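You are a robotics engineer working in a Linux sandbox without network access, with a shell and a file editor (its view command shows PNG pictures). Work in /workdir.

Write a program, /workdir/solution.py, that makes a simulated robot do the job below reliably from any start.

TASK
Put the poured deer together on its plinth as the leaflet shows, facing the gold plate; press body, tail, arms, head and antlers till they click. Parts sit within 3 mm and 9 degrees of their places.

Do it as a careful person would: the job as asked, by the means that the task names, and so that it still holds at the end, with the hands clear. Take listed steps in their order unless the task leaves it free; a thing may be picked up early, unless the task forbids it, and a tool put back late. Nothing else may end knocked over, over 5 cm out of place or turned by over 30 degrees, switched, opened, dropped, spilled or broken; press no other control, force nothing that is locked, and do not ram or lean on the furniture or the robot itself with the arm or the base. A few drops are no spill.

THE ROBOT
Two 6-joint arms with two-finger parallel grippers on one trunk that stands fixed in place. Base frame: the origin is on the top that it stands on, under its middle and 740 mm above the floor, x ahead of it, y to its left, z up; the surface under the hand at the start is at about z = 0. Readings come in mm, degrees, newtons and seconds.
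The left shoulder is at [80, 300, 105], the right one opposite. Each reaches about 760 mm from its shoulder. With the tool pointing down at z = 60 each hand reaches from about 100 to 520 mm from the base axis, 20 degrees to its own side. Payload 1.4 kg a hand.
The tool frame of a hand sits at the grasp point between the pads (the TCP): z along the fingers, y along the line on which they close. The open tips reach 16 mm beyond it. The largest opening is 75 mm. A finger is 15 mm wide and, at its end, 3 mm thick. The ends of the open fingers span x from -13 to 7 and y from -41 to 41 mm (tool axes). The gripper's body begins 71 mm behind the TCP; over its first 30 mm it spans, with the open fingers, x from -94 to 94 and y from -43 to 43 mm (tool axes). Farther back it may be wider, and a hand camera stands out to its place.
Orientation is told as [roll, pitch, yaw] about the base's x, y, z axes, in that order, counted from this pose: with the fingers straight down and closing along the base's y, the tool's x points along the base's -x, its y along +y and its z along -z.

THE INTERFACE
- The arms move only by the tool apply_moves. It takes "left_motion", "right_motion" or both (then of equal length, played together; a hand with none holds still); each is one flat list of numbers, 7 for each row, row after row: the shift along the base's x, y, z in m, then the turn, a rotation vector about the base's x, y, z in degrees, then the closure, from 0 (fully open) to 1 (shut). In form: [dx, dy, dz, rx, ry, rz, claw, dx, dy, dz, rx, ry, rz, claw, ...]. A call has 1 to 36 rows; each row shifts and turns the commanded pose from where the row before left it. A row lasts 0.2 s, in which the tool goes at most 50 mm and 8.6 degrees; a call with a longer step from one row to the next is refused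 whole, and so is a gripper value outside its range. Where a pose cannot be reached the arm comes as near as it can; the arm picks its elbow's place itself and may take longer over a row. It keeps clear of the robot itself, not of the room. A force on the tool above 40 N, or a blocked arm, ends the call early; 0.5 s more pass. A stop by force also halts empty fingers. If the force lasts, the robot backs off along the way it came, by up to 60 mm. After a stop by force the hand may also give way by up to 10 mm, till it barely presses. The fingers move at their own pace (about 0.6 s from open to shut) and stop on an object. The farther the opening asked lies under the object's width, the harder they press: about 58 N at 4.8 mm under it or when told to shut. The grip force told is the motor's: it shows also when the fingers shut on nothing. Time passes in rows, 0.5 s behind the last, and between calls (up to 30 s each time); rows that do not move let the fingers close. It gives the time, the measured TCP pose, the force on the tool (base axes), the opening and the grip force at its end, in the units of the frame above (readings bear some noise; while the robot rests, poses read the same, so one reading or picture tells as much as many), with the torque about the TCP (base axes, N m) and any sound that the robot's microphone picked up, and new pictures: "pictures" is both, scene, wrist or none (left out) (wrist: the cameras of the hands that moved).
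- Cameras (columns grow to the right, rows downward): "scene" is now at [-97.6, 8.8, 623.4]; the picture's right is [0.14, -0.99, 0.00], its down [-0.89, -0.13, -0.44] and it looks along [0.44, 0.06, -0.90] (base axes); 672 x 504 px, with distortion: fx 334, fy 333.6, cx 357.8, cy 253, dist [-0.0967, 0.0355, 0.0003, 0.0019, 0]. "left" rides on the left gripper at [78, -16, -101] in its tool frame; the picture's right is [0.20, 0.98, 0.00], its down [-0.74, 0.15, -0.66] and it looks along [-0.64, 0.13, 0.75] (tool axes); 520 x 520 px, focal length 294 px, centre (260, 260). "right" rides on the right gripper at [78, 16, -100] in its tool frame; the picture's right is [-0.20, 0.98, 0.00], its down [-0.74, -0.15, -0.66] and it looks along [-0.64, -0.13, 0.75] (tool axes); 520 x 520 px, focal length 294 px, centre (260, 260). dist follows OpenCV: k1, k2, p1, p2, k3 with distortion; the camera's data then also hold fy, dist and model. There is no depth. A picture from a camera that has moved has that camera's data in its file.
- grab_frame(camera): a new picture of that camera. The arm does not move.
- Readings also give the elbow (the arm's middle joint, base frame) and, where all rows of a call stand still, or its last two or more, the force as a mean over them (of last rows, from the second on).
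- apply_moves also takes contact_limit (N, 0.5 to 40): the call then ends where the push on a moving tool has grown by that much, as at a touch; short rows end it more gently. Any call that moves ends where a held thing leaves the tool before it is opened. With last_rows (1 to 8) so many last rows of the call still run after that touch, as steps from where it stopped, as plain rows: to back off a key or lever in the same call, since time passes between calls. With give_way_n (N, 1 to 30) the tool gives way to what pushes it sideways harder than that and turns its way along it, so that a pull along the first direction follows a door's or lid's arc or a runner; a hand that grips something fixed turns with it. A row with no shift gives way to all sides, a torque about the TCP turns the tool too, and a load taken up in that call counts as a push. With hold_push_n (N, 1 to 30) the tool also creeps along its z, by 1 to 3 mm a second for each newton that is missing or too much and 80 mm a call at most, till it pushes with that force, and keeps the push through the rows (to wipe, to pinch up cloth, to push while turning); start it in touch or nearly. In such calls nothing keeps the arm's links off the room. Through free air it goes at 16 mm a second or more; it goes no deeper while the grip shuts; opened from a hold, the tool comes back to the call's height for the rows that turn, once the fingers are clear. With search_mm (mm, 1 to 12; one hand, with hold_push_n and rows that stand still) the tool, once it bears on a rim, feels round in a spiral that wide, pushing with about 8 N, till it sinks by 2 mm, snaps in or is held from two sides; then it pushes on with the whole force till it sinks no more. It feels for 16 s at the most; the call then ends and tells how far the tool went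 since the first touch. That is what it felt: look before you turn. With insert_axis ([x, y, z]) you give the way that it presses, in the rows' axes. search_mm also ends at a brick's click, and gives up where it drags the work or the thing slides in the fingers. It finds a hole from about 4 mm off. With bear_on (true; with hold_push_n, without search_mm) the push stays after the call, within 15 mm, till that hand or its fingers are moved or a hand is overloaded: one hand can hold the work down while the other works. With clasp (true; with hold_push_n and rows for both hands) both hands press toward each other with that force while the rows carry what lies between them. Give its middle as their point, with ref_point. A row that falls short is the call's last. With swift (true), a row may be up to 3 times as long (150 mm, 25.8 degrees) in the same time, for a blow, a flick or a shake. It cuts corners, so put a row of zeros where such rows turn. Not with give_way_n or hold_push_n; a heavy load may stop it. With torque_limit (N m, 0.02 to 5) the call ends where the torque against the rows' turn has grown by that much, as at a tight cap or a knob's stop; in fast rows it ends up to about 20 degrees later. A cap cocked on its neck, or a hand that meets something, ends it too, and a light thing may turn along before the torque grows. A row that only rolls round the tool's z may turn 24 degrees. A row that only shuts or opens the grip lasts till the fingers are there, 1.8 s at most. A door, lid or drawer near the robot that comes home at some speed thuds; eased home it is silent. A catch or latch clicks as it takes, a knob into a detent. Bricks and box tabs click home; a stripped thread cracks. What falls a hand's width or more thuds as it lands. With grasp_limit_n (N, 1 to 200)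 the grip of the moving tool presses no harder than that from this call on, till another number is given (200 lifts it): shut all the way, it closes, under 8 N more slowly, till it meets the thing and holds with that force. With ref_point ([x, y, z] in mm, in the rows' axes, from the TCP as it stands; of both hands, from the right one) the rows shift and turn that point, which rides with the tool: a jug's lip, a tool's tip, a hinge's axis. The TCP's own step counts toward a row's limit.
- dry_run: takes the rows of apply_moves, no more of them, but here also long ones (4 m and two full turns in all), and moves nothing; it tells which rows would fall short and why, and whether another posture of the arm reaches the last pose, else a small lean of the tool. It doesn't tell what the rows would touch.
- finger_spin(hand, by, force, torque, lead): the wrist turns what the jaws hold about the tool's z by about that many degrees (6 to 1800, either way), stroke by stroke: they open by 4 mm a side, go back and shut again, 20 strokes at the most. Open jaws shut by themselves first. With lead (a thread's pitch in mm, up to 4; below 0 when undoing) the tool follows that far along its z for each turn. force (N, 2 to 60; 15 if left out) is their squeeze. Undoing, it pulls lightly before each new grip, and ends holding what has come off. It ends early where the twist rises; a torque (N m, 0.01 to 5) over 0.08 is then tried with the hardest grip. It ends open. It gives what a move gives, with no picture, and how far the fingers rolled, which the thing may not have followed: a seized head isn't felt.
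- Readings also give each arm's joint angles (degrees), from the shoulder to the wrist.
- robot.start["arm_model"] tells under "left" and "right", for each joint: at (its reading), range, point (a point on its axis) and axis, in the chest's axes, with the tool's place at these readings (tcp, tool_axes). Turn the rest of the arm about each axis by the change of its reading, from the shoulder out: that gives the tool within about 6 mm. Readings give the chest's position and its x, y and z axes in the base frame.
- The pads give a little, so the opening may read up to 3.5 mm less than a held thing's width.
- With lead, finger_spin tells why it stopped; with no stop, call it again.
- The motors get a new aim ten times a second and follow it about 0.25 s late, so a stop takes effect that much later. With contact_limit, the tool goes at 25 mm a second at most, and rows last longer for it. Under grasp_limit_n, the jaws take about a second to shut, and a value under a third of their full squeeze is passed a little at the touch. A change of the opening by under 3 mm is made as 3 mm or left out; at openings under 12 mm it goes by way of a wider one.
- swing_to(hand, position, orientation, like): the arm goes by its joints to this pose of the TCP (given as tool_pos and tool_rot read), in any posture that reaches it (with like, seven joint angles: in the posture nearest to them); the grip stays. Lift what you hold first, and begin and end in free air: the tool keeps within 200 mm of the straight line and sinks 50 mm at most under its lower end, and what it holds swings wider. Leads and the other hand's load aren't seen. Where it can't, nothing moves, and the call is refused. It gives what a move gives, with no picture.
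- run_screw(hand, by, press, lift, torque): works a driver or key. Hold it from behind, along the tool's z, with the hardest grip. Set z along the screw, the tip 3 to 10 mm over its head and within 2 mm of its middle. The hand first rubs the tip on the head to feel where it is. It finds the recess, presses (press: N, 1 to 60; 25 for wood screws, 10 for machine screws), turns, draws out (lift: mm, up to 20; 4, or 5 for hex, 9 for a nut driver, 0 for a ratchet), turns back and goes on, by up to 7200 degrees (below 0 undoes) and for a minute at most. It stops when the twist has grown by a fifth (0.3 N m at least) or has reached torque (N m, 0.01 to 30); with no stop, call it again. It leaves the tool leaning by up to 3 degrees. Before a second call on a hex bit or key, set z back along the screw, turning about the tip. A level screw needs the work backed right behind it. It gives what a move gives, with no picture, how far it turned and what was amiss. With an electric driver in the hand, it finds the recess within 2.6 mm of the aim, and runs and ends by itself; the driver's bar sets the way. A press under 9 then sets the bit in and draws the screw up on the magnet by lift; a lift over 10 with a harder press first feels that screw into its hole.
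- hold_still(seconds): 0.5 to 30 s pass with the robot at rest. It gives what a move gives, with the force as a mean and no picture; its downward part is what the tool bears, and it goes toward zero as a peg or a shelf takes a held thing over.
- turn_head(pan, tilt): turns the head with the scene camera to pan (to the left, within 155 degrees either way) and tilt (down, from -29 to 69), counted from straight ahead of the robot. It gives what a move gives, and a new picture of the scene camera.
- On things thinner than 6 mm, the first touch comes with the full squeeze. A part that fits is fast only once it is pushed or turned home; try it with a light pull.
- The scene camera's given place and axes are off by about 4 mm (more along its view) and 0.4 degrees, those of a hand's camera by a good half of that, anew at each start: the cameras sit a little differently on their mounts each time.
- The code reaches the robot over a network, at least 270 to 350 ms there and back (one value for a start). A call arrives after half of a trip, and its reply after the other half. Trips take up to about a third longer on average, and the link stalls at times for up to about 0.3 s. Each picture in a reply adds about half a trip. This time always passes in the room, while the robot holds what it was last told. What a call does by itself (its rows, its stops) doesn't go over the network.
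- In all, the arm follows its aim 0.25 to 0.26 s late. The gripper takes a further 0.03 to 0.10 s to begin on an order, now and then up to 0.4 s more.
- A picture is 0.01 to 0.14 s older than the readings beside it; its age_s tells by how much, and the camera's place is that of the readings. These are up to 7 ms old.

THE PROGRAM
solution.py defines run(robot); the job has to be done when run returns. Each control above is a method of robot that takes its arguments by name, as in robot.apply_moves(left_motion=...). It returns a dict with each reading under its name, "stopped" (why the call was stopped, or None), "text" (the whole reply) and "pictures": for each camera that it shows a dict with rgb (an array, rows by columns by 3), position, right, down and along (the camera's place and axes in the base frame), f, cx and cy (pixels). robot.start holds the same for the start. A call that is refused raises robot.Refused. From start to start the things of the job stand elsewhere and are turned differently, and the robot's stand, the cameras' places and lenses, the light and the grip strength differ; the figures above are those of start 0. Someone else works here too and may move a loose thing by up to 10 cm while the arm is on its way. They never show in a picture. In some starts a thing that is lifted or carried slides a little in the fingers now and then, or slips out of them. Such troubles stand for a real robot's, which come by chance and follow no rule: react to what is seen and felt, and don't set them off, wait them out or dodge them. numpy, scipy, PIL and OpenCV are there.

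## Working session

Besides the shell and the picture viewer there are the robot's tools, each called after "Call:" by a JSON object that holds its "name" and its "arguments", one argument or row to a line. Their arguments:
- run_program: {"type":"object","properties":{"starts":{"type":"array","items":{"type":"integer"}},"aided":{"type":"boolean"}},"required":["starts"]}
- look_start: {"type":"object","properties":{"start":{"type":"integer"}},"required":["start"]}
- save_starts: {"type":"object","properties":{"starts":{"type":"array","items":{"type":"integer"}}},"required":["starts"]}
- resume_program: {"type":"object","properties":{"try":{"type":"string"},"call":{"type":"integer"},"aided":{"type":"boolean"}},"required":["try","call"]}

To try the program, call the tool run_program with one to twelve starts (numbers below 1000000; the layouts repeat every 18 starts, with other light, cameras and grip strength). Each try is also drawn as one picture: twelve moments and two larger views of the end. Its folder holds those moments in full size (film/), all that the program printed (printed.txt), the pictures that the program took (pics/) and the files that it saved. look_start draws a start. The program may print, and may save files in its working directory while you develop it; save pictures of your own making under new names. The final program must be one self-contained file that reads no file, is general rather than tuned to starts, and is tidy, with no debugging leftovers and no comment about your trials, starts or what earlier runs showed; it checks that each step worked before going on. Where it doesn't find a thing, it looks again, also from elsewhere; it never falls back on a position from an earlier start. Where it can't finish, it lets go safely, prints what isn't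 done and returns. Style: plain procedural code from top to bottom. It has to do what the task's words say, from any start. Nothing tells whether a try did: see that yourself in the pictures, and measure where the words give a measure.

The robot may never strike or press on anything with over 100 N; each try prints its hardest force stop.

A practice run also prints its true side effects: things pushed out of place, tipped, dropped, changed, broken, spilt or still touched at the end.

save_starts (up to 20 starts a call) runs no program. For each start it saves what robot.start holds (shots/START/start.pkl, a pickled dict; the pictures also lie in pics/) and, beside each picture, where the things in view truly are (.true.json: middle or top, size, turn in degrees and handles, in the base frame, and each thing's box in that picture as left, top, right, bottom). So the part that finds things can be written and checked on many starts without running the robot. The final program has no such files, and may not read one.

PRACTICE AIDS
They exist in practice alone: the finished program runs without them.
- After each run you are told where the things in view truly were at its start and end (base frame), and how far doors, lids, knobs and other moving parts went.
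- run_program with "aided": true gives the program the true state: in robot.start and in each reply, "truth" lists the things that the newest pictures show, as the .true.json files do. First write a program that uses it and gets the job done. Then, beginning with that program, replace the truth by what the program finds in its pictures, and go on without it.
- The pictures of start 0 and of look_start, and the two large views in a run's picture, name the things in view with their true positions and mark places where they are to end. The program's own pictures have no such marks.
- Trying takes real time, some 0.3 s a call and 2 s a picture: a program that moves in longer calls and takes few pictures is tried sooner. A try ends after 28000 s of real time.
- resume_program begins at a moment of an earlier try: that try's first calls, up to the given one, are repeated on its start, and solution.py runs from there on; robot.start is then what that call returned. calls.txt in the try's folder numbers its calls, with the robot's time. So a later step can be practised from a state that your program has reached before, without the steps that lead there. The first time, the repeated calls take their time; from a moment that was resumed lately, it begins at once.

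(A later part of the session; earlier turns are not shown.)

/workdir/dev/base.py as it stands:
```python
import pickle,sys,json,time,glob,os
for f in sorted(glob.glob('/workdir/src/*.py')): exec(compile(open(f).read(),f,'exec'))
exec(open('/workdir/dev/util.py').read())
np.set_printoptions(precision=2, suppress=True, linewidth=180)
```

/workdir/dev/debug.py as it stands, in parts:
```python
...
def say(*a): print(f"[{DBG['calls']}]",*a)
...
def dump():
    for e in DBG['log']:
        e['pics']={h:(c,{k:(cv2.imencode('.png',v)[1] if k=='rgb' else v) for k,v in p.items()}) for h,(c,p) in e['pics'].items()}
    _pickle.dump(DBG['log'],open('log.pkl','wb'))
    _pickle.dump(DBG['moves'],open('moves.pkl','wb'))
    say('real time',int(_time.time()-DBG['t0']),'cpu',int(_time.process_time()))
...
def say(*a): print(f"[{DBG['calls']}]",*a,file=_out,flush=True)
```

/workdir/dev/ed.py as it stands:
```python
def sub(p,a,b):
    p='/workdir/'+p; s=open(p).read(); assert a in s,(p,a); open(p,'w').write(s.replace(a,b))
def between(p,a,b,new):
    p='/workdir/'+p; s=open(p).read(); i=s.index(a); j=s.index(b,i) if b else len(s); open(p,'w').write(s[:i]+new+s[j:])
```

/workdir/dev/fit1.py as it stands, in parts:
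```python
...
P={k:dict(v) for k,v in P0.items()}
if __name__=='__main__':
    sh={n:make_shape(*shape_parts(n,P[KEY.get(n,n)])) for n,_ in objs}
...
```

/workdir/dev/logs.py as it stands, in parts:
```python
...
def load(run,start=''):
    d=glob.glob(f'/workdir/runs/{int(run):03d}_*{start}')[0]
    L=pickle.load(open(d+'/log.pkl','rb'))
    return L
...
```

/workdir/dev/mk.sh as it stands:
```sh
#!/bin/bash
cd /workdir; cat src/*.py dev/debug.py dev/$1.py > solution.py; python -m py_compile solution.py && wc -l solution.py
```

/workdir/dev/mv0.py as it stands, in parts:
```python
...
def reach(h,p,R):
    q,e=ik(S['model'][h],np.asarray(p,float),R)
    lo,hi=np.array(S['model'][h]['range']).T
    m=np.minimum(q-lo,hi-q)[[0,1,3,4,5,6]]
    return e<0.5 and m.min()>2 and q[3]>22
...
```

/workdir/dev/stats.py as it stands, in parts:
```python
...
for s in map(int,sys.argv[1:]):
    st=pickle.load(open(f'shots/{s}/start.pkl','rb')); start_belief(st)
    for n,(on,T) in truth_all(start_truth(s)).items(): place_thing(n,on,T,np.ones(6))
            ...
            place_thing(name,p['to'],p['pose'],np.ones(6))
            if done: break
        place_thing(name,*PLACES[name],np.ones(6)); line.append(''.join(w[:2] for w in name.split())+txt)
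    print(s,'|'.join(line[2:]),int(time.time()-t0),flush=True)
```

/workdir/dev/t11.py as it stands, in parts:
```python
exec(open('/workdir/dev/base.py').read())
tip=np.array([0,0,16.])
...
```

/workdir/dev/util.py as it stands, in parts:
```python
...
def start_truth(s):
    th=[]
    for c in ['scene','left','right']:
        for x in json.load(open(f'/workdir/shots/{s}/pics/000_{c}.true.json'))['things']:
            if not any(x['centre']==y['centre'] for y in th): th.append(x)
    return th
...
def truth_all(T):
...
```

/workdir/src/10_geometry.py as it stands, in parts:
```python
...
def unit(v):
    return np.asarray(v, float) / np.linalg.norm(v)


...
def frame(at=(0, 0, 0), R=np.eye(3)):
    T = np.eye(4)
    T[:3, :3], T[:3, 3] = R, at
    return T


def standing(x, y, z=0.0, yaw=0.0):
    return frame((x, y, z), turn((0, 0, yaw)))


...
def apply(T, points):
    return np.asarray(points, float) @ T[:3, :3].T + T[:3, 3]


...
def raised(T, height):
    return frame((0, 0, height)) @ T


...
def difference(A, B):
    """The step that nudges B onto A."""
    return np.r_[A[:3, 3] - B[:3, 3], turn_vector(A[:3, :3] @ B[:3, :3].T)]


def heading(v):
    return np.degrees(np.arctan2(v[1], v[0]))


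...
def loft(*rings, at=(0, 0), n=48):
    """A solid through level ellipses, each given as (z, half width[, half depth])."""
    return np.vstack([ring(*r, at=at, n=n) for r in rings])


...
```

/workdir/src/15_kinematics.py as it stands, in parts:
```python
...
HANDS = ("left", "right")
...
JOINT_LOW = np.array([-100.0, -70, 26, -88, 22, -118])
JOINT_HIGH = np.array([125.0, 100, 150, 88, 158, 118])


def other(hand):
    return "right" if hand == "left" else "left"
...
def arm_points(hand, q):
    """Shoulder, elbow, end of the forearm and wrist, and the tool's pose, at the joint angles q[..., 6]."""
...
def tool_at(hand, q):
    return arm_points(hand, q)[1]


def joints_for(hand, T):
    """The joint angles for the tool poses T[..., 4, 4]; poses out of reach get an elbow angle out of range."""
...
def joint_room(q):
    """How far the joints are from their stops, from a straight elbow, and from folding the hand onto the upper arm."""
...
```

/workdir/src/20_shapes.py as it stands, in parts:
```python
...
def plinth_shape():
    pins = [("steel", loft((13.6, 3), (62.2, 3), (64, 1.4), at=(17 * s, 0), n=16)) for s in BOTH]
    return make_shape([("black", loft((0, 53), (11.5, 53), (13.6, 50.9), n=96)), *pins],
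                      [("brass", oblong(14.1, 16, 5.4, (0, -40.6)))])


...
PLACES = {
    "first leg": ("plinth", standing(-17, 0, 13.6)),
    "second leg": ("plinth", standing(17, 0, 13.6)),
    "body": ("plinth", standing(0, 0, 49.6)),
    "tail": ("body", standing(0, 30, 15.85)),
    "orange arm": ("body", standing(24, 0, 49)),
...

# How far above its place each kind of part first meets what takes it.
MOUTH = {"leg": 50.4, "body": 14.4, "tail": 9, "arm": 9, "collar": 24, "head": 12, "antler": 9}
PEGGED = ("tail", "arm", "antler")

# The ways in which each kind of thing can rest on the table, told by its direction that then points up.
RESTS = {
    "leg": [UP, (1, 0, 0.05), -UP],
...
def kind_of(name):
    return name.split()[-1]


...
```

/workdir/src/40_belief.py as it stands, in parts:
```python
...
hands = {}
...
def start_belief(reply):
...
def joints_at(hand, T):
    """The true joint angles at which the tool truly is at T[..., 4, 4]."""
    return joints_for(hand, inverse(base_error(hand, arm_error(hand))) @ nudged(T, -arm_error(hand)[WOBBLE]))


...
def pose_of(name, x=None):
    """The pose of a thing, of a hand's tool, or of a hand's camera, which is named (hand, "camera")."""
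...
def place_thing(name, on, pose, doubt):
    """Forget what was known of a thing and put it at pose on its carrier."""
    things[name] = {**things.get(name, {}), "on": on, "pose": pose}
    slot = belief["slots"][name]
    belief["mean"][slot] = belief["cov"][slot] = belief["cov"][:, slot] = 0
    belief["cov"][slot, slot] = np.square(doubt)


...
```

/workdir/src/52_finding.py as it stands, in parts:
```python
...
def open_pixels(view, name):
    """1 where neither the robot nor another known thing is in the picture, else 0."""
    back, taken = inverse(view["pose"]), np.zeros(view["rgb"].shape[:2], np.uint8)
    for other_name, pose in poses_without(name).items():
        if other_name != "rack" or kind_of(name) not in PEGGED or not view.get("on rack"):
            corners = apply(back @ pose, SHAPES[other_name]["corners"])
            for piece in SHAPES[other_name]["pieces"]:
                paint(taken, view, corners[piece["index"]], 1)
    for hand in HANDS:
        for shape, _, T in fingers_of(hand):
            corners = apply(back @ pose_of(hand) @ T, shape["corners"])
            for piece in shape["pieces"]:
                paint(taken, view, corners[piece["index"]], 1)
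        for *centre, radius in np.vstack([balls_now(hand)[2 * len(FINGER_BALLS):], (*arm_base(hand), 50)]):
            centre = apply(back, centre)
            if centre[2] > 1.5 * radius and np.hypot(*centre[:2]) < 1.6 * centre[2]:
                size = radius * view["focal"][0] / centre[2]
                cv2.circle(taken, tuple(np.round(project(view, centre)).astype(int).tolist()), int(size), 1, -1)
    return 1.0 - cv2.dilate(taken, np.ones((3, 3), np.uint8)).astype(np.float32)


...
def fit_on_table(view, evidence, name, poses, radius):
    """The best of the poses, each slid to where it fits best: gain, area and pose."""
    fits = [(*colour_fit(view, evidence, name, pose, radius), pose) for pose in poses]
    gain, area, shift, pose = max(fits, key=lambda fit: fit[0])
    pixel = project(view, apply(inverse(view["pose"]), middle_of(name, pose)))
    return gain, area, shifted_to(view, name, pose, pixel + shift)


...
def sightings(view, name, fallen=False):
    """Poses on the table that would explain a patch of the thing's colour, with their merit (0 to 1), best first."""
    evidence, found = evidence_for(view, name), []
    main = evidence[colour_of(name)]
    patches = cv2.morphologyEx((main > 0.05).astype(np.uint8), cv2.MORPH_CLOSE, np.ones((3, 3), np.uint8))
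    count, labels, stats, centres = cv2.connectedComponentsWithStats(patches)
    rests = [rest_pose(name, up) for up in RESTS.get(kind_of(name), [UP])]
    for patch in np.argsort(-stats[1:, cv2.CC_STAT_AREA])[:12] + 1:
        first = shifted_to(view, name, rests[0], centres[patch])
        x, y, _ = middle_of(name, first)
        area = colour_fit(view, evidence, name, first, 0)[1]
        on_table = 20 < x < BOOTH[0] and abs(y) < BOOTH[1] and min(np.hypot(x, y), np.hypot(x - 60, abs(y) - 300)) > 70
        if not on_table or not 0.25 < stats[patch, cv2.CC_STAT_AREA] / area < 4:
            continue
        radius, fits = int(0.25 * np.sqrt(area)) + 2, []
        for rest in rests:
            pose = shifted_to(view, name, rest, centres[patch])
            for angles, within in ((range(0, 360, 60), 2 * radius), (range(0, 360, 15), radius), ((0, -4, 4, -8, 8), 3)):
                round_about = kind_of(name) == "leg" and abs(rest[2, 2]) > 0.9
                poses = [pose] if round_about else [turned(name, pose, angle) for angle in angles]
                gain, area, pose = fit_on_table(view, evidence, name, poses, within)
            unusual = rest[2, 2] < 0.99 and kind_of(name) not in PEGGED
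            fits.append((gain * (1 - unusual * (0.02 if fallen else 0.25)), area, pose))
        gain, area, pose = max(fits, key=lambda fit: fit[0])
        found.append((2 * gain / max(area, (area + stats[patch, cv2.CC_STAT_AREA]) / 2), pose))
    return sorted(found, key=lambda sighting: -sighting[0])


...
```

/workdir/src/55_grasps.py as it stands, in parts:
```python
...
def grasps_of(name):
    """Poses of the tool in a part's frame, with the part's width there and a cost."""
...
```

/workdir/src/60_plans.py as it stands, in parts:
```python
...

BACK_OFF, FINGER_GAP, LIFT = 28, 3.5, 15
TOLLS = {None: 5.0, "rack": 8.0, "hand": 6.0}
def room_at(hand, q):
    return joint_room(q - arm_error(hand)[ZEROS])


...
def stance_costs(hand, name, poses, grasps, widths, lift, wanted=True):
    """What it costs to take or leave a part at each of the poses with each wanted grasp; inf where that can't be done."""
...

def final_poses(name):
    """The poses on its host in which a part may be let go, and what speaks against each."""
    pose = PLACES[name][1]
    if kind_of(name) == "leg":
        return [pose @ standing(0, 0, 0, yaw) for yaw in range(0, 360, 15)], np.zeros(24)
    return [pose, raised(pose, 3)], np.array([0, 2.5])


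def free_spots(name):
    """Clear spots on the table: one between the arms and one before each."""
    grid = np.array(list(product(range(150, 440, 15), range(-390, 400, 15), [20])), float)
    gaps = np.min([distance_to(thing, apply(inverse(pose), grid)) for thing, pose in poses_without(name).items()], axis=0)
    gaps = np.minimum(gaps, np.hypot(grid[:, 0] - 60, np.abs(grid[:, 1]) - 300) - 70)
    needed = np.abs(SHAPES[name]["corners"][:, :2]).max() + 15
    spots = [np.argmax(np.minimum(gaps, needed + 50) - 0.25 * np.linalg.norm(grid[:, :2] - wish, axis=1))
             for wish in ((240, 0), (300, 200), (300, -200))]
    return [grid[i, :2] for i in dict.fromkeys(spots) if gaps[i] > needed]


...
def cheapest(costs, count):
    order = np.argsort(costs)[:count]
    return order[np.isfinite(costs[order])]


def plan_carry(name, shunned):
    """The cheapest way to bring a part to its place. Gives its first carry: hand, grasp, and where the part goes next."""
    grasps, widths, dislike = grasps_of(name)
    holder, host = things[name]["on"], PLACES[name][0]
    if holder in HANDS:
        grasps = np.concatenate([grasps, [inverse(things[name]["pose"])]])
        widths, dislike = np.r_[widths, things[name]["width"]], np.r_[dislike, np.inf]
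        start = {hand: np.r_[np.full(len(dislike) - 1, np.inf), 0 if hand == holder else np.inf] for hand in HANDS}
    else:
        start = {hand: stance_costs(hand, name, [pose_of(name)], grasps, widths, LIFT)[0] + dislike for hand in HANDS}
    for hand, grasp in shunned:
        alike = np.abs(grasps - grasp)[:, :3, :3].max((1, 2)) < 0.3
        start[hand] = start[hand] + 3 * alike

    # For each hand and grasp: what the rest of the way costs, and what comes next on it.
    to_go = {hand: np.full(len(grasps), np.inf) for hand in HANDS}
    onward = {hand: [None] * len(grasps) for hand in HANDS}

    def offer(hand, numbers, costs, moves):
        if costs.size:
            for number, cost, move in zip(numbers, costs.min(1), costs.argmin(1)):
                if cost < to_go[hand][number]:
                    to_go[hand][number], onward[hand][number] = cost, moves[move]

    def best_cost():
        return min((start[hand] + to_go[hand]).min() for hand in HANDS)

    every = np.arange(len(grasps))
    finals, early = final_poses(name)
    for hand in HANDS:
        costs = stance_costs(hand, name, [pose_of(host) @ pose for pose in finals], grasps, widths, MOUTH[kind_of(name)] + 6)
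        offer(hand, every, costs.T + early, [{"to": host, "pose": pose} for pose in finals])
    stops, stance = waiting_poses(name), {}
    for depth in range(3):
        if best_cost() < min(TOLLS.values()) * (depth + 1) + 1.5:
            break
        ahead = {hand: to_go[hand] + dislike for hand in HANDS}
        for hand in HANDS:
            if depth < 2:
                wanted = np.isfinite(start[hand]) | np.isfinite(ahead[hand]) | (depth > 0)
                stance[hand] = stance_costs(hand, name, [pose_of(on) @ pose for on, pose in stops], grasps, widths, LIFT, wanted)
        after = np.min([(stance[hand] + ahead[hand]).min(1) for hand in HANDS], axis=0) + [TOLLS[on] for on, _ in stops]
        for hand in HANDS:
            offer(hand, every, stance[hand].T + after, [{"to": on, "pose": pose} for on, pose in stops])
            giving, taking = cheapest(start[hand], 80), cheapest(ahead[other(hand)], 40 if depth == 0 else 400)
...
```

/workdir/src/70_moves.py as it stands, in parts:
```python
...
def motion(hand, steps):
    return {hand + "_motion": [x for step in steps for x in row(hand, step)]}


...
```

```bash
cd /workdir; cat > /tmp/p.py <<'EOF'
exec(open('/workdir/dev/ed.py').read())
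# shapes
sub('src/20_shapes.py','loft((13.6, 3), (62.2, 3), (64, 1.4)','loft((13.6, 3), (63, 3), (64.8, 1.4)')
sub('src/20_shapes.py','standing(0, 0, 49.6)','standing(0, 0, 50.7)')
sub('src/20_shapes.py','''MOUTH = {"leg": 50.4, "body": 14.4,''','''MOUTH = {"leg": 51.2, "body": 14.1,''')
sub('src/20_shapes.py','''PEGGED = ("tail", "arm", "antler")
''','''PEGGED = ("tail", "arm", "antler")
CLICKING = (*PEGGED, "body", "head")
CATCH = 2.5
''')
sub('src/20_shapes.py','''# How far above its place each kind of part first meets what takes it.''','''# How far above its place each kind of part first meets what takes it, and where the catch stops those that click.''')
# kinematics
sub('src/15_kinematics.py','''JOINT_HIGH = np.array([125.0, 100, 150, 88, 158, 118])
''','''JOINT_HIGH = np.array([125.0, 100, 150, 88, 158, 118])
JOINT_SPRINGS = np.radians([80, 80, 80, 10, 10, 10])  # N m for each degree that a joint lags behind its command
MOST_LAG = 15.5
''')
open('/workdir/src/15_kinematics.py','a').write('''

def push_torques(hand, q, point):
    """The joints' torques (N m) for each newton with which the tool presses straight down at a point of its frame."""
    rows = np.stack([tool_at(hand, q + step)[..., 2, :] for step in np.vstack([np.zeros(6), 0.01 * np.eye(6)])])
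    heights = (rows[..., :3] * point).sum(-1) + rows[..., 3]
    return np.moveaxis(heights[0] - heights[1:], 0, -1) / np.radians(0.01) / 1000


def hardest_push(hand, q, point):
    """The force (N) at which a joint lags too far behind its command, or that command meets its stop."""
    lag = push_torques(hand, q, point) / JOINT_SPRINGS
    allowed = np.minimum(np.where(lag > 0, JOINT_HIGH - q, q - JOINT_LOW), MOST_LAG)
    return (allowed / (np.abs(lag) + 1e-6)).min(-1)
''')
# finding
sub('src/52_finding.py','''            unusual = rest[2, 2]''','''            for length in (30, 30, 30, 12) if name == "rack" else ():
                gain, area, pose = fit_on_table(view, evidence, name, [pose @ standing(x, 0) for x in (0, -length, length)], 4)
            unusual = rest[2, 2]''')
# plans
between('src/60_plans.py','def final_poses','def free_spots','''def pressing_costs(hand, name, grasps):
    """What speaks against pressing a part home with each grasp: a wrist that can't bear it, or a pinch far from the peg."""
    q = joints_at(hand, pose_of(PLACES[name][0]) @ PLACES[name][1] @ grasps)
    aside = np.linalg.norm((grasps @ (-1.5, 0, 9, 1))[:, :2], axis=1)
    return np.maximum(FIRM_PUSH - hardest_push(hand, q, np.linalg.inv(grasps)[:, :3, 3]), 0) / 3 + np.maximum(aside - 12, 0)


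def final_costs(hand, name, grasps, widths):
    """The poses on its host in which a part may be let go, and what each costs with each grasp."""
    (host, pose), kind = PLACES[name], kind_of(name)
    poses = [pose @ standing(0, 0, 0, yaw) for yaw in range(0, 360, 15)] if kind == "leg" else [pose, raised(pose, CATCH)]
    costs = stance_costs(hand, name, [pose_of(host) @ pose for pose in poses], grasps, widths, MOUTH[kind] + 6)
    if kind in CLICKING:
        costs[0] += pressing_costs(hand, name, grasps)
    if kind != "leg":
        costs[1] += 2.5
    return poses, costs


''')
sub('src/60_plans.py','BACK_OFF, FINGER_GAP, LIFT = 28, 3.5, 15','BACK_OFF, FINGER_GAP, LIFT, FIRM_PUSH = 28, 3.5, 15, 32')
sub('src/60_plans.py','''    finals, early = final_poses(name)
    for hand in HANDS:
        costs = stance_costs(hand, name, [pose_of(host) @ pose for pose in finals], grasps, widths, MOUTH[kind_of(name)] + 6)
        offer(hand, every, costs.T + early, [{"to": host, "pose": pose} for pose in finals])
''','''    for hand in HANDS:
        finals, costs = final_costs(hand, name, grasps, widths)
        offer(hand, every, costs.T, [{"to": host, "pose": pose} for pose in finals])
''')
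sub('src/60_plans.py','''    for hand, grasp in shunned:
        alike = np.abs(grasps - grasp)[:, :3, :3].max((1, 2)) < 0.3
        start[hand] = start[hand] + 3 * alike
''','''    start = {hand: start[hand] + shunning_costs(hand, grasps, shunned) for hand in HANDS}
''')
sub('src/60_plans.py','''def plan_carry(name, shunned):''','''def shunning_costs(hand, grasps, shunned):
    """Grasps that are like those of plans that failed cost more."""
    return sum(3.0 * (np.abs(grasps - plan["grasp"])[:, :3, :3].max((1, 2)) < 0.3) for plan in shunned if plan["hand"] == hand)


def plan_press(name, shunned):
    """The best hand and grasp for pressing home a part that stands in its place."""
    grasps, widths, dislike = grasps_of(name)
    costs = np.array([stance_costs(hand, name, [pose_of(name)], grasps, widths, -CATCH)[0] + dislike
                      + 2 * pressing_costs(hand, name, grasps) + shunning_costs(hand, grasps, shunned) for hand in HANDS])
    side, number = np.unravel_index(costs.argmin(), costs.shape)
    if np.isfinite(costs.min()):
        return {"hand": HANDS[side], "grasp": grasps[number], "width": widths[number], "cost": costs.min(), "to": None}
    return None


def plan_carry(name, shunned):''')
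sub('src/60_plans.py','''        ahead = {hand: to_go[hand] + dislike for hand in HANDS}''','''        ahead = {hand: to_go[hand] + dislike + shunning_costs(hand, grasps, shunned) for hand in HANDS}''')
sub('dev/stats.py','''            if done: break
''','''            if done:
                if txt[-1]=='^' and kind_of(name) in CLICKING:
                    p=plan_press(name,[]); txt+=' NOPRESS' if p is None else f" p{p['hand'][0].upper()}{ti(pose_of(name))}({p['cost']:.0f})"
                break
''')
EOF
python /tmp/p.py; export OMP_NUM_THREADS=1 OPENBLAS_NUM_THREADS=1; (python dev/stats.py 0 1 2 3 4 5 6 7 8 > /tmp/s1.txt 2>&1 & python dev/stats.py 9 10 11 12 13 14 15 16 17 > /tmp/s2.txt 2>&1; wait); cat /tmp/s1.txt /tmp/s2.txt
```

```text
0 bo(0) L0>0|ta(0) R0>0|orar(11) R16> L>29|grar(10) R14> L>14|co(3) R14>14|he(5) L0>t0 L11>11|goan(2) R29>29|blan(2) L45>45 13
1 bo(2) L14>14|ta(10) R14>r14 L29>29|orar FAIL|grar(10) R6> L>14|co(2) L0>0|he(6) R11>t11 L14>14|goan(16) L59> R>75^ pL29(1)|blan(10) R14>r14 L29>29 16
2 bo(4) L0>0|ta(9) R0>r0 R29>29|orar FAIL|grar(12) R14> L>14|co(8) R0>t0 L0>0|he(7) L0>t0 L19>19|goan FAIL|blan FAIL 7
3 bo(1) L14>14|ta(2) R14>14|orar(11) R16> L>14|grar FAIL|co(2) L0>0|he(1) L14>14|goan(15) R0>r0 L29>29|blan FAIL 9
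4 bo(1) L0>0|ta(1) R0>0|orar(11) R12> L>14|grar(10) L6> R>29|co(2) L0>0|he(2) R19>19|goan(1) R29>29|blan(16) R14>r14 R29>29 12
5 bo(1) L0>0|ta(3) R19>19|orar(11) R16> L>14|grar(9) R6> L>29|co FAIL|he(0) L14>14|goan(1) R29>29|blan(17) R0>r0 L29>29^ pR45(9) 15
6 bo(1) L14>14|ta(2) R14>14|orar(10) L16> R>14|grar(9) R6> L>29|co(2) R0>0|he(1) L14>14|goan(2) R14>14|blan(10) R14>r14 L29>29 9
7 bo(1) L0>0|ta(4) L24>24|orar(11) R12> L>29|grar(11) R14> L>14|co(8) R0>t0 L0>0|he(3) L11>11|goan(14) R14>r14 L29>29|blan(11) R0>r0 L29>29 8
8 ta(1) L0>0|orar FAIL|grar(14) L17> R>44^ pL14(18)|co(3) L14>14|he(0) L14>14|goan(1) L29>29|blan(13) R0>r0 L29>29 8
9 bo(1) R14>14|ta(1) R0>0|orar FAIL|grar(11) L14> R>29|co(5) R29>29|he(1) R19>19|goan(1) R29>29|blan(15) R14>r14 R29>29 14
10 bo(2) R29>30|ta(10) R0>r0 R29>30|orar(10) R16> L>30|grar(11) R14> L>30|co(2) L0>0|he(0) L14>14|goan FAIL|blan(24) R29>r29 L29>30^ pL30(1) 12
11 bo(2) L0>0|ta(2) L14>14|orar(11) L16> R>29|grar(12) L14> R>45^ pL0(4)|co(8) R0>t0 L0>0|he(2) L11>11|goan FAIL|blan(18) L45> R>90^ pR45(9) 6
12 bo(1) L0>0|ta(0) R0>0|orar(11) L16> R>14|grar(9) R6> L>29|co(10) R14>t14 R0>0|he(3) L14>14|goan(1) R29>29|blan(11) R0>r0 L45>45 12
13 bo(3) L14>14|ta(5) R24>24|orar(11) R17> L>29|grar(11) R14> L>29|co(3) L14>14|he(0) L11>11|goan(2) L29>29|blan(13) R0>r0 L29>29 10
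14 bo(0) L14>14|ta(9) R0>r0 R29>29|orar(10) R12> L>29|grar(11) R14> L>29|co(3) L14>14|he(6) L0>t0 L14>14|goan(6) R45>45|blan(21) R45> FAIL 16
15 bo(3) L14>14|ta(9) R0>r0 R29>29|orar FAIL|co(7) L29>29^|he(1) R14>14|goan(17) R44> L> R>29|blan(2) R29>29 15
16 bo(1) L14>14|ta(7) R24>24^ pL19(2)|orar(11) L17> R>29|grar(9) R6> L>29|co(3) L14>14|he(1) L14>14|goan(5) R45>45|blan(11) R0>r0 L45>45 8
17 bo(1) L14>14|ta(11) R0>r0 L14>14|orar(11) R16> L>29|grar(9) R6> L>29|co(3) L14>14|he(6) L14>t14 L19>19|goan(15) R14>r14 L29>29|blan(5) L45>45^ pL45(1) 10
```

```bash
cd /workdir; cat > dev/why.py <<'EOF'
exec(open('/workdir/dev/base.py').read())
def setup(s,name):
    st=pickle.load(open(f'shots/{s}/start.pkl','rb')); start_belief(st)
    for n,(on,T) in truth_all(start_truth(s)).items(): place_thing(n,on,T,np.ones(6))
    for n in PLACES:
        if n==name: break
        place_thing(n,*PLACES[n],np.ones(6))
def describe(G,cost,k=3):
    out=[]
    for g in cheapest(cost,400):
        key=(tuple(np.round(G[g][:3,2],1)),tuple(np.round(G[g][:3,0],1)))
        if key not in [o[0] for o in out]: out.append((key,f"{cost[g]:.1f} z{G[g][:3,2].round(1)} x{G[g][:3,0].round(1)} p{apply(G[g],(-1,0,9)).round(0)}"))
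    return ' ; '.join(o[1] for o in out[:k])
if __name__=='__main__':
  for a in sys.argv[1:]:
    s,name=a.split(':'); name=name.replace('_',' '); setup(int(s),name)
    G,W,D=grasps_of(name); P=pose_of(name); F=pose_of(PLACES[name][0])@PLACES[name][1]
    print('==',a,len(G),'at',P[:3,3].round(0),'up',P[2,:3].round(1),'x',round(heading(P[:3,0])),'final',F[:3,3].round(0),round(heading(F[:3,0])))
    for h in HANDS:
        c=stance_costs(h,name,[P],G,W,LIFT)[0]+D; f=final_costs(h,name,G,W)[1].min(0)+D
        T=F@G; reach=(room_at(h,joints_at(h,T))>3)&(room_at(h,joints_at(h,raised(T,MOUTH[kind_of(name)]+6)))>3)&(T[:,2,2]<0.1)
        print('  ',h,'start',np.isfinite(c).sum(),describe(G,c,2)); print('       final',np.isfinite(f).sum(),'of',reach.sum(),describe(G,f))
EOF
python dev/why.py 1:orange_arm 2:orange_arm 8:orange_arm 9:orange_arm 15:orange_arm 3:green_arm 5:collar 2:gold_antler 10:gold_antler 11:gold_antler 2:blue_antler 3:blue_antler 14:blue_antler | sed 's/  */ /g' | cut -c1-230
```

```text
== 1:orange_arm 358 at [ 267. -256. 11.] up [-0.2 1. -0.1] x 139 final [438. 224. 100.] 7
 left start 0 
 final 11 of 19 2.6 z[ 0.5 0. -0.9] x[-0.9 0. -0.5] p[ 5. -0. 8.] ; 3.3 z[ 0.3 0. -1. ] x[-1. 0. -0.3] p[6. 0. 8.] ; 4.5 z[ 0.7 0. -0.7] x[-0.7 0. -0.7] p[4. 0. 8.]
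 right start 1 2.4 z[ 0. -1. -0.] x[ 0.3 0. -1. ] p[ 22. 3. -17.]
 final 2 of 8 6.1 z[ 1. 0. -0.3] x[-0.3 0. -1. ] p[3. 0. 6.]
== 2:orange_arm 358 at [206. -98. 11.] up [-0.2 1. -0.1] x -93 final [179. 213. 100.] -161
 left start 2 3.4 z[ 0.1 -1. -0.3] x[-0.2 -0.3 0.9] p[ 22. 3. -16.] ; 3.8 z[ 0.4 -0.9 0.3] x[-0.3 0.1 0.9] p[ 20. 3. -18.]
 final 0 of 0 
 right start 6 2.4 z[-0.1 -1. 0.3] x[-0.2 0.3 0.9] p[ 22. 3. -18.] ; 2.4 z[ 0. -1. -0.] x[-0.3 -0. 1. ] p[ 22. 3. -17.]
 final 0 of 24 
== 8:orange_arm 358 at [503. 219. 11.] up [-0.2 1. -0.1] x 134 final [347. 165. 100.] 173
 left start 1 2.0 z[ 0. -1. -0.] x[ 0.3 0. -1. ] p[ 22. 3. -17.]
 final 10 of 19 1.7 z[-0.5 0. -0.9] x[ 0.9 0. -0.5] p[ 8. -0. 8.] ; 1.9 z[-0.3 0. -1. ] x[ 1. 0. -0.3] p[7. 0. 8.] ; 3.2 z[ 0. 0. -1.] x[1. 0. 0.] p[6. 0. 8.]
 right start 0 
 final 8 of 16 4.8 z[-0.7 0. -0.7] x[-0.7 0. 0.7] p[ 18. 0. -14.] ; 5.2 z[-0.9 0. -0.5] x[-0.5 0. 0.9] p[ 9. -0. 7.] ; 5.8 z[-0.9 0. -0.5] x[ 0.5 0. -0.9] p[ 19. -0. -15.]
== 9:orange_arm 358 at [ 242. -333. 11.] up [-0.2 1. -0.1] x 143 final [ 413. -118. 100.] -169
 left start 0 
 final 14 of 20 3.9 z[-0.7 0. -0.7] x[-0.7 0. 0.7] p[ 8. -0. 8.] ; 4.8 z[-0.9 0. -0.5] x[ 0.5 0. -0.9] p[9. 0. 7.] ; 4.9 z[-0.5 0. -0.9] x[-0.9 0. 0.5] p[ 18. 0. -15.]
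 right start 1 3.4 z[ 0. -1. -0.] x[ 0.3 0. -1. ] p[ 22. 3. -17.]
 final 11 of 19 1.9 z[-0.3 0. -1. ] x[ 1. 0. -0.3] p[7. 0. 8.] ; 1.9 z[-0.5 0. -0.9] x[ 0.9 0. -0.5] p[ 8. -0. 8.] ; 3.9 z[-0.7 0. -0.7] x[ 0.7 0. -0.7] p[8. 0. 8.]
== 15:orange_arm 358 at [ 495. -409. 11.] up [-0.2 1. -0.1] x 107 final [349. -38. 100.] 91
 left start 0 
 final 14 of 24 1.2 z[-0.5 0. -0.9] x[ 0.9 0. -0.5] p[ 8. -0. 8.] ; 2.4 z[-0.3 0. -1. ] x[ 1. 0. -0.3] p[7. 0. 8.] ; 3.9 z[-0.7 0. -0.7] x[ 0.7 0. -0.7] p[8. 0. 8.]
 right start 1 2.2 z[ 0. -1. -0.] x[ 0.3 0. -1. ] p[ 22. 3. -17.]
 final 11 of 24 2.6 z[ 0.5 0. -0.9] x[-0.9 0. -0.5] p[ 5. -0. 8.] ; 3.0 z[ 0.7 0. -0.7] x[-0.7 0. -0.7] p[4. 0. 8.] ; 3.3 z[ 0.3 0. -1. ] x[-1. 0. -0.3] p[6. 0. 8.]
== 3:green_arm 358 at [ 244. -195. 10.] up [-0.1 -1. -0.1] x 129 final [156. 82. 100.] -178
 left start 0 
 final 8 of 40 2.5 z[ 0. 0. -1.] x[1. 0. 0.] p[6. 0. 8.] ; 3.2 z[ 0. 0. -1.] x[-1. 0. 0.] p[6. 0. 8.] ; 4.4 z[ 0.3 0. -1. ] x[-1. 0. -0.3] p[ 20. 0. -16.]
 right start 0 
 final 2 of 39 3.4 z[-0.3 0. -1. ] x[ 1. 0. -0.3] p[7. 0. 8.]
== 5:collar 1006 at [169. 301. 0.] up [0. 0. 1.] x 159 final [302. 137. 100.] -95
 left start 0 
 final 42 of 150 1.1 z[ 0. 0. -1.] x[-0.7 0.7 0. ] p[ 0. 0. 10.] ; 1.2 z[ 0.3 0. -1. ] x[1. 0. 0.3] p[-1. -4. 10.] ; 1.3 z[ 0. 0. -1.] x[ 0.7 -0.7 0. ] p[ 0. 0. 10.]
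 right start 0 
 final 21 of 81 2.8 z[-0.4 0.4 -0.9] x[ 0.6 -0.6 -0.5] p[ 1. -1. 10.] ; 2.9 z[-0.5 0. -0.9] x[ 0.9 0. -0.5] p[ 2. -4. 10.] ; 3.2 z[-0.5 0.1 -0.9] x[ 0.8 -0.2 -0.5] p[ 0. -4. 10.]
== 2:gold_antler 925 at [ 392. -223. 44.] up [0. 0. 1.] x 171 final [190. 217. 158.] -161
 left start 6 3.1 z[-0.9 0. -0.5] x[ 0.5 0. -0.9] p[ 6. 0. 18.] ; 5.0 z[-1. 0. -0.3] x[ 0.3 0. -1. ] p[ 9. 0. 32.]
 final 0 of 2 
 right start 28 0.2 z[ 0. 0. -1.] x[1. 0. 0.] p[ 3. -0. 20.] ; 0.6 z[-0.3 0. -1. ] x[ 1. 0. -0.3] p[ 4. -0. 20.]
 final 2 of 18 8.1 z[ 0. -1. -0.] x[-0. 0. -1.] p[-0. 3. 6.] ; 8.5 z[ 0.2 -0.9 -0.3] x[-0.1 0.2 -1. ] p[-1. 3. 7.]
== 10:gold_antler 925 at [ 326. -168. 44.] up [0. 0. 1.] x -153 final [192. 57. 158.] 159
 left start 1 4.1 z[ 0.4 0.2 -0.9] x[0.8 0.4 0.5] p[-1. -1. 9.]
 final 26 of 54 0.6 z[-0.5 0. -0.9] x[ 0.9 0. -0.5] p[ 4. -0. 20.] ; 1.4 z[-0.7 0. -0.7] x[ 0.7 0. -0.7] p[ 5. -0. 19.] ; 3.5 z[-0.3 0. -1. ] x[ 1. 0. -0.3] p[ 3. -0. 14.]
 right start 26 0.2 z[ 0. 0. -1.] x[1. 0. 0.] p[ 3. -0. 20.] ; 0.6 z[-0.3 0. -1. ] x[ 1. 0. -0.3] p[ 4. -0. 20.]
 final 7 of 19 4.1 z[ 0.4 -0.2 -0.9] x[ 0.8 -0.4 0.5] p[-1. 1. 9.] ; 4.6 z[ 0.6 -0.4 -0.7] x[ 0.6 -0.4 0.7] p[-2. 1. 8.] ; 5.5 z[ 0.6 -0.4 -0.7] x[-0.6 0.4 -0.7] p[-2. 1. 8.]
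== 11:gold_antler 925 at [462. 117. 44.] up [0. 0. 1.] x -179 final [200. 216. 158.] -142
 left start 27 0.6 z[-0.3 0. -1. ] x[ 1. 0. -0.3] p[ 4. -0. 20.] ; 0.6 z[-0.5 0. -0.9] x[ 0.9 0. -0.5] p[ 4. -0. 20.]
 final 0 of 0 
 right start 13 1.2 z[-0.7 0. -0.7] x[ 0.7 0. -0.7] p[ 5. -0. 19.] ; 2.2 z[-0.9 0. -0.5] x[ 0.5 0. -0.9] p[ 6. 0. 18.]
 final 0 of 26 
== 2:blue_antler 925 at [ 372. -347. 44.] up [0. 0. 1.] x 171 final [214. 225. 158.] 19
 left start 0 
 final 1 of 11 6.3 z[ 0.5 -0.1 -0.9] x[-0.8 0.2 -0.5] p[-1. 0. 9.]
 right start 26 0.2 z[ 0. 0. -1.] x[1. 0. 0.] p[ 3. -0. 20.] ; 0.6 z[-0.3 0. -1. ] x[ 1. 0. -0.3] p[ 4. -0. 20.]
 final 3 of 32 7.4 z[ 0.2 0.9 -0.3] x[-0.1 -0.2 -1. ] p[-1. -3. 7.] ; 8.1 z[-0. 1. -0.] x[ 0. -0. -1.] p[-0. -3. 6.] ; 8.1 z[ 0.3 1. -0. ] x[-0. -0. -1.] p[-1. -3. 6.]
== 3:blue_antler 925 at [ 280. -255. 44.] up [0. 0. 1.] x 174 final [167. 83. 158.] -178
 left start 0 
 final 0 of 22 
 right start 34 0.2 z[ 0. 0. -1.] x[1. 0. 0.] p[ 3. -0. 20.] ; 0.6 z[-0.3 0. -1. ] x[ 1. 0. -0.3] p[ 4. -0. 20.]
 final 1 of 21 7.3 z[ 0.2 -0.9 -0.3] x[-0.1 0.2 -1. ] p[-1. 3. 7.]
== 14:blue_antler 925 at [ 364. -258. 44.] up [0. 0. 1.] x -159 final [390. 98. 158.] 13
 left start 0 
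 final 15 of 53 1.0 z[ 0.5 0. -0.9] x[-0.9 0. -0.5] p[ 2. 0. 20.] ; 2.3 z[ 0.7 0. -0.7] x[-0.7 0. -0.7] p[ 1. 0. 19.] ; 5.5 z[ 0.9 0. -0.5] x[-0.5 0. -0.9] p[ 8. 0. 29.]
 right start 28 0.2 z[ 0. 0. -1.] x[1. 0. 0.] p[ 3. -0. 20.] ; 0.6 z[-0.3 0. -1. ] x[ 1. 0. -0.3] p[ 4. -0. 20.]
 final 16 of 53 4.3 z[ 0.7 0. -0.7] x[-0.7 0. -0.7] p[ 1. 0. 19.] ; 5.7 z[ 0.9 0. -0.5] x[-0.5 0. -0.9] p[ 8. 0. 29.] ; 6.6 z[ 1. 0. -0.3] x[-0.3 0. -1. ] p[ 9. 0. 29.]
```

```bash
cd /workdir; python - <<'EOF'
import pickle
st=pickle.load(open('shots/0/start.pkl','rb'))
m=st['arm_model']['left']
for j in (m['joints'] if isinstance(m,dict) and 'joints' in m else m.values()): print(str(j)[:150])
EOF
python - <<'EOF'
import cv2,glob,numpy as np
ims=[cv2.imread(glob.glob(f'/workdir/shots/{s}/pics/*scene.png')[0]) for s in (3,5,2,11)]
cv2.imwrite('/workdir/view/a.png',np.vstack([np.hstack([i[60:380,60:620] for i in ims[:2]]),np.hstack([i[60:380,60:620] for i in ims[2:]])]))
EOF
```

```text
[0.39, 25.86, 0.0, 73.66, 81.63, 89.86, 0.34]
[[-148.0, 173.0], [-88.0, 118.0], [0.0, 0.0], [2.0, 175.0], [-88.0, 88.0], [2.0, 178.0], [-118.0, 118.0]]
[[60.0, 300.0, -40.9], [80.0, 299.8, 0.0], [80.0, 299.8, 0.0], [195.1, 299.0, 237.6], [446.7, 297.3, 256.3], [484.7, 297.1, 181.5], [444.5, 297.3, 147
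[[0.0, 0.0, -1.0], [0.0069, 1.0, 0.0], [0.0, 0.0, 0.0], [0.0069, 1.0, 0.0], [0.0069, 1.0, 0.0], [0.9998, -0.0069, -0.02], [0.02, 0.0023, 0.9998]]
[False, False, False, False, False, False, False]
[397.9, 297.0, 16.9]
[[-0.9998, 0.0009, 0.02], [0.0009, 1.0, -0.0023], [-0.02, -0.0023, -0.9998]]
```

View /workdir/view/a.png

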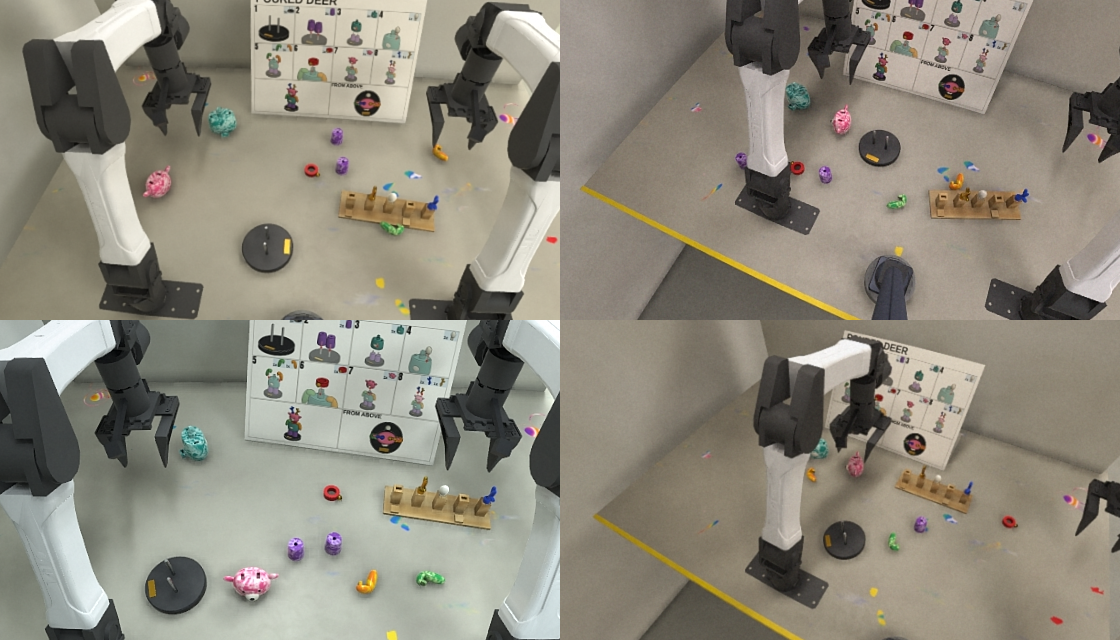

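```bash
cd /workdir; grep -l dry_run dev/*.py; cat > dev/e10.py <<'EOF'
def run(robot):
    start_belief(robot.start); hand='left'
    rng=np.random.default_rng(int(robot.start['left_tool_pos'][2]*10)); out=[]; t0=_time.time()
    q0=joints_for(hand,hands[hand]['read'])
    while len(out)<400 and _time.time()-t0<420:
        q=rng.uniform((-10,-60,115,-60,30,-112),(70,40,174,86,150,112))
        T=tool_at(hand,q)
        if not 0<T[2,3]<230 or T[2,2]>-0.3 or np.hypot(*(T[:2,3]-(60,300)))<90 or (T[:2,3]-(60,300))@(np.cos(np.radians(q[0])),-np.sin(np.radians(q[0])))<0: continue
        mid=q.copy(); mid[2]-=30; mid[1]+=8
        Q=np.vstack([np.linspace(q0,mid,7)[1:],np.linspace(mid,q,13)[1:],q+np.linspace(0,1,7)[1:,None]*(q-mid)/2])
        Q=Q[Q[:,2]<174]
        P=[hands[hand]['read'],*tool_at(hand,Q)]
        try: r=robot.dry_run(**motion(hand,[difference(b,a) for a,b in zip(P,P[1:])]))
        except robot.Refused as e: say('refused',str(e)[:100]); continue
        out.append((Q,r['text']))
        if len(out)<4: say(q,r['text'][:900])
    _pickle.dump(out,open('probe.pkl','wb')); say(len(out))
EOF
dev/mk.sh e10
```

```text
dev/e3.py
dev/e5.py
dev/e5b.py
dev/e8.py
1874 solution.py
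```

Call:
{"name": "run_program", "arguments": {
  "starts": [18],
  "aided": true
}}

```text
start 18: the program ran to its end; ended at 134 s after 400 calls; force stops 0; side effects: none; picture: runs/020_start18/film.png
truly, at the start (base frame, mm): figure plinth middle [196.0, 44.0, 32.0], turned -109.0 degrees; deer leg middle [153.0, 228.0, 18.0], turned 179.0 degrees; deer leg middle [285.0, 173.0, 18.0], turned 28.0 degrees; bell collar middle [494.0, -184.0, 6.0], turned 89.0 degrees; deer body middle [345.0, 87.0, 37.0], turned -157.0 degrees; deer head middle [310.0, 409.0, 23.0], turned -176.0 degrees; deer tail middle [348.0, -90.0, 51.0], turned -91.0 degrees; deer arm middle [168.0, -120.0, 10.0], turned -53.0 degrees; antler middle [337.0, -48.0, 61.0], turned 179.0 degrees; deer arm middle [391.0, -327.0, 10.0], turned 111.0 degrees; antler middle [336.0, -174.0, 61.0], turned -1.0 degrees; deer leaflet middle [577.0, 189.0, 133.0], turned -79.0 degrees; figure parts rack middle [344.0, -90.0, 22.0], turned -91.0 degrees
truly, at the end (base frame, mm): figure plinth middle [196.0, 44.0, 32.0], turned -109.0 degrees; deer leg middle [153.0, 228.0, 18.0], turned 179.0 degrees; deer leg middle [285.0, 173.0, 18.0], turned 28.0 degrees; bell collar middle [494.0, -184.0, 6.0], turned 89.0 degrees; deer body middle [345.0, 87.0, 37.0], turned -157.0 degrees; deer head middle [310.0, 409.0, 23.0], turned -176.0 degrees; deer tail middle [348.0, -90.0, 51.0], turned -91.0 degrees; deer arm middle [168.0, -120.0, 10.0], turned -53.0 degrees; antler middle [337.0, -48.0, 61.0], turned 179.0 degrees; deer arm middle [391.0, -327.0, 10.0], turned 111.0 degrees; antler middle [336.0, -174.0, 61.0], turned -1.0 degrees; deer leaflet middle [577.0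, 189.0, 133.0], turned -79.0 degrees; figure parts rack middle [344.0, -90.0, 22.0], turned -91.0 degrees
```

```bash
cd /workdir; cat runs/020_start18/out.txt | cut -c1-900 | head -30
```

```text
[0] [  40.4  -15.7  145.4  -15.8   73.7 -105.6] every row is in reach
[0] [ -6.4 -26.7 151.9  73.7 146.8  15.9] left hand would fall short: row 10, 11, 12, 13, 14, 15, 16, 17, 18, 19, 20, 21, 22, 23, 24 (row 10: the arm would meet the robot's body; short by 7.0 mm and 1.0 degrees; no clear posture reaches the last pose from here)
[0] [ 66.6   5.2 128.6 -21.4  71.7 107.4] left hand would fall short: row 6, 7, 8, 9, 10 (row 6: the arm would meet the other arm; short by 67.0 mm and 12.0 degrees; another posture of the arm reaches the last pose)
[0] 400
```

```bash
cd /workdir; cat > dev/t13.py <<'EOF'
exec(open('/workdir/dev/base.py').read())
import re,collections
out=pickle.load(open('runs/020_start18/probe.pkl','rb'))
ok=[];bad=[];why=collections.Counter()
for Q,t in out:
    m=re.search(r'\(row (\d+): ([^;]*); short by ([\d.]+) mm',t)
    if not m: ok+=list(Q[5:]); why['ok']+=1; continue
    k=int(m[1])-1; why[m[2]]+=1
    ok+=list(Q[5:max(k,5)])
    if 'other arm' not in m[2] and k>5: bad.append((Q[k],Q[k-1],m[2],float(m[3])))
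print(why); ok=np.array(ok); pickle.dump((ok,bad),open('/tmp/probe.pkl','wb'))
def feats(q):
    P,T=arm_points('left',q); up=unit(P[1]-P[0])
    def seg(p): d=p-P[0]; return np.linalg.norm(d-np.clip(d@up,0,264)*up)
    def foot(p): d=p-(60,300,0); return np.hypot(np.hypot(*d[:2]),max(d[2]-105,0))
    cam=apply(T,(83,-17,-109)); palm=[apply(T,(x,y,-70)) for x in (-82,-5) for y in (-33,33)]
    return [q[2],q[2]+q[3],seg(cam),foot(cam),min(map(seg,palm)),min(map(foot,palm)),seg(P[3]),seg(T[:3,3]),foot(T[:3,3]),joint_room(q)]
print('q3 q34 camU camF palmU palmF wristU tcpU tcpF room')
F=np.array([feats(q) for q in ok]); print(len(ok),'ok max/min',F.max(0)[:2].round(),F.min(0)[2:].round(), np.percentile(F,1,axis=0).round())
B=np.array([feats(b[0]) for b in bad]); print(len(B))
for f,b in sorted(zip(B.tolist(),bad),key=lambda x:x[0][2])[::max(len(B)//45,1)]: print(np.round(f).astype(int),b[0].round().astype(int),b[2][-12:],b[3])
EOF
python dev/t13.py
```

```text
Counter({'ok': 243, "the arm would meet the robot's body": 156, 'the arm would meet the other arm': 1})
q3 q34 camU camF palmU palmF wristU tcpU tcpF room
6416 ok max/min [174. 233.] [ 50.  44.  67.  52.  77.  82.  81. -30.] [ 91.  70.  70.  86.  85.  96. 106. 126. 135. -21.]
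154
[130 214  45 108 107 120 185 102 112 -11] [ 30 -52 130  85  57 -23] robot's body 12.0
[135 205  50  77 132 136 185 150 139  -7] [  1  27 135  70  42 -42] robot's body 16.0
[132 216  51 126 121 144 179 166 181 -13] [ 32  -3 132  85 150  11] robot's body 7.0
[136 206  52  89  95 112 180 106 124  -6] [ 27 -36 136  70 102 -16] robot's body 10.0
[130 213  54 136 110 132 187 119 132 -10] [ -2   8 130  83  52 -16] robot's body 4.0
[137 198  54  69 133 152 188 146 163  -5] [ -2 -42 137  61 120  14] robot's body 13.0
[137 196  55  70 136 155 189 150 168  -4] [ 37 -41 137  59 119  13] robot's body 13.0
[137 203  56  68 128 137 183 154 168  -4] [ 57 -56 137  66  43 -48] robot's body 9.0
[141 194  58  82 142 120 183 171 140  -3] [ 50  28 141  54  45 -12] robot's body 10.0
[137 195  59  82 144 132 192 173 152  -3] [ -7  29 137  58 136   9] robot's body 10.0
[156 216  59  85  82  93 112 155 161 -13] [ 19 -32 156  60 148 -16] robot's body 12.0
[147 191  60  75 122 136 168 171 152  -2] [ 12 -15 147  44  78 -31] robot's body 14.0
[131 208  61  86 147 167 190 165 179  -5] [ 28  -5 131  77 147  38] robot's body 4.0
[142 188  62  79 159 173 188 192 208  -1] [ 66 -37 142  46  40 -20] robot's body 6.0
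[159 200  67  71 102 106 117 170 167  -9] [ 11 -20 159  41 140 -24] robot's body 15.0
[161 208  71  81  91  99 102 165 168 -11] [ -7 -28 161  47 146 -27] robot's body 10.0
[152 212  77  97  67  78 129 133 119  -9] [ 56 -12 152  60 119 -32] robot's body 13.0
[162 201  81  84 102 114 109 169 175 -12] [ 50 -43 162  39  40  19] robot's body 14.0
[144 208  81  96  74  92 158 118 134  -5] [ 15 -49 144  64 104 -35] robot's body 5.0
[162 193  88  90 114 122 119 179 164 -12] [ 47 -40 162  32  85  26] robot's body 11.0
[152 211  91  67  90 101 131 158 145  -8] [ 51  -9 152  60  34 -82] robot's body 10.0
[166 201  96  89 100  96  94 175 147 -16] [ 51 -45 166  35  90 -47] robot's body 16.0
[147 198  98 109 101 115 160 152 135   3] [ 59 -14 147  50  76  27] robot's body 5.0
[145 207 101 114  79  99 157 128 137  -4] [ 56 -36 145  63  69 -67] robot's body 12.0
[147 207 106 116  72  92 150 121 114  -4] [ 54 -26 147  60  86  38] robot's body 17.0
[154 211 108 134  82  80 124 153 137  -8] [ 66   8 154  57 128 -47] robot's body 8.0
[158 197 112 126 107 101 126 177 158  -8] [ 14  -3 158  39  47  36] robot's body 13.0
[157 184 120 108 136 151 146 202 207  -7] [ 69 -24 157  27 150  37] robot's body 15.0
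[154 208 123 135  72  92 126 140 154  -5] [ 18 -61 154  54 105  62] robot's body 12.0
[165 200 125 131 105  99  98 182 152 -15] [ 57 -35 165  35 100 -66] robot's body 16.0
[141 224 132 190  72  94 149 115 122 -21] [ 37   4 141  83  58  35] robot's body 8.0
[162 207 136 151 101  83  99 176 167 -12] [ -3 -13 162  45 134 -70] robot's body 13.0
[171 191 137 146 120 125  92 197 200 -21] [ 36 -34 171  19  38  68] robot's body 18.0
[153 219 143 138  76  86 119 146 135 -16] [ -8 -19 153  67 140 107] robot's body 9.0
[158 208 144 147 100 110 112 173 169  -8] [ 32 -37 158  50  45 -99] robot's body 8.0
[168 210 151 162 103  73  78 182 174 -18] [  1 -27 168  42 135 -87] robot's body 14.0
[139 219 153 177  79  98 160  97  96 -16] [ 23  -4 139  80  97 -73] robot's body 14.0
[155 223 159 189  67  73 107 164 171 -20] [ 34 -20 155  68 139 -74] robot's body 9.0
[145 220 162 208  74  75 141 156 158 -17] [ 56  19 145  75 131 -66] robot's body 6.0
[128 210 164 207 113 136 192 122 108  -7] [ 66  34 128  82 100 -66] robot's body 14.0
[161 143 166 180 216 234 182 281 298 -11] [ 69 -21 161 -17  51  48] robot's body 14.0
[135 218 168 188  81 101 171  87 100 -15] [ 33 -17 135  83  87  67] robot's body 12.0
[143 218 176 202  72  91 150 146 157 -15] [  8 -40 143  76 122 -74] robot's body 10.0
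[154 229 183 219  67  76 107 172 179 -26] [ 22 -12 154  76  32  68] robot's body 9.0
[152 230 185 212  68  79 112 173 178 -27] [ 41 -58 152  78  32  66] robot's body 7.0
[140 217 186 195  74  87 159 118 136 -14] [  2 -52 140  76  94 -99] robot's body 13.0
[147 198 194 210 116 132 159 176 165   3] [ 62 -19 147  51  94  84] robot's body 8.0
[112 174 196 260 220 248 257 260 269  26] [ 61  24 112  62  57  36] robot's body 3.0
[140 219 200 214  71  89 157 112 124 -16] [ 58 -27 140  80  79  88] robot's body 15.0
[128 208 209 246 127 147 195 146 148  -5] [ 45  19 128  80  72  67] robot's body 8.0
[143 220 221 233  60  72 148 155 167 -17] [  57  -54  143   77  121 -106] robot's body 16.0
[145 208 233 247  77  97 156 167 184  -5] [  8 -42 145  63  76 111] robot's body 4.0
```

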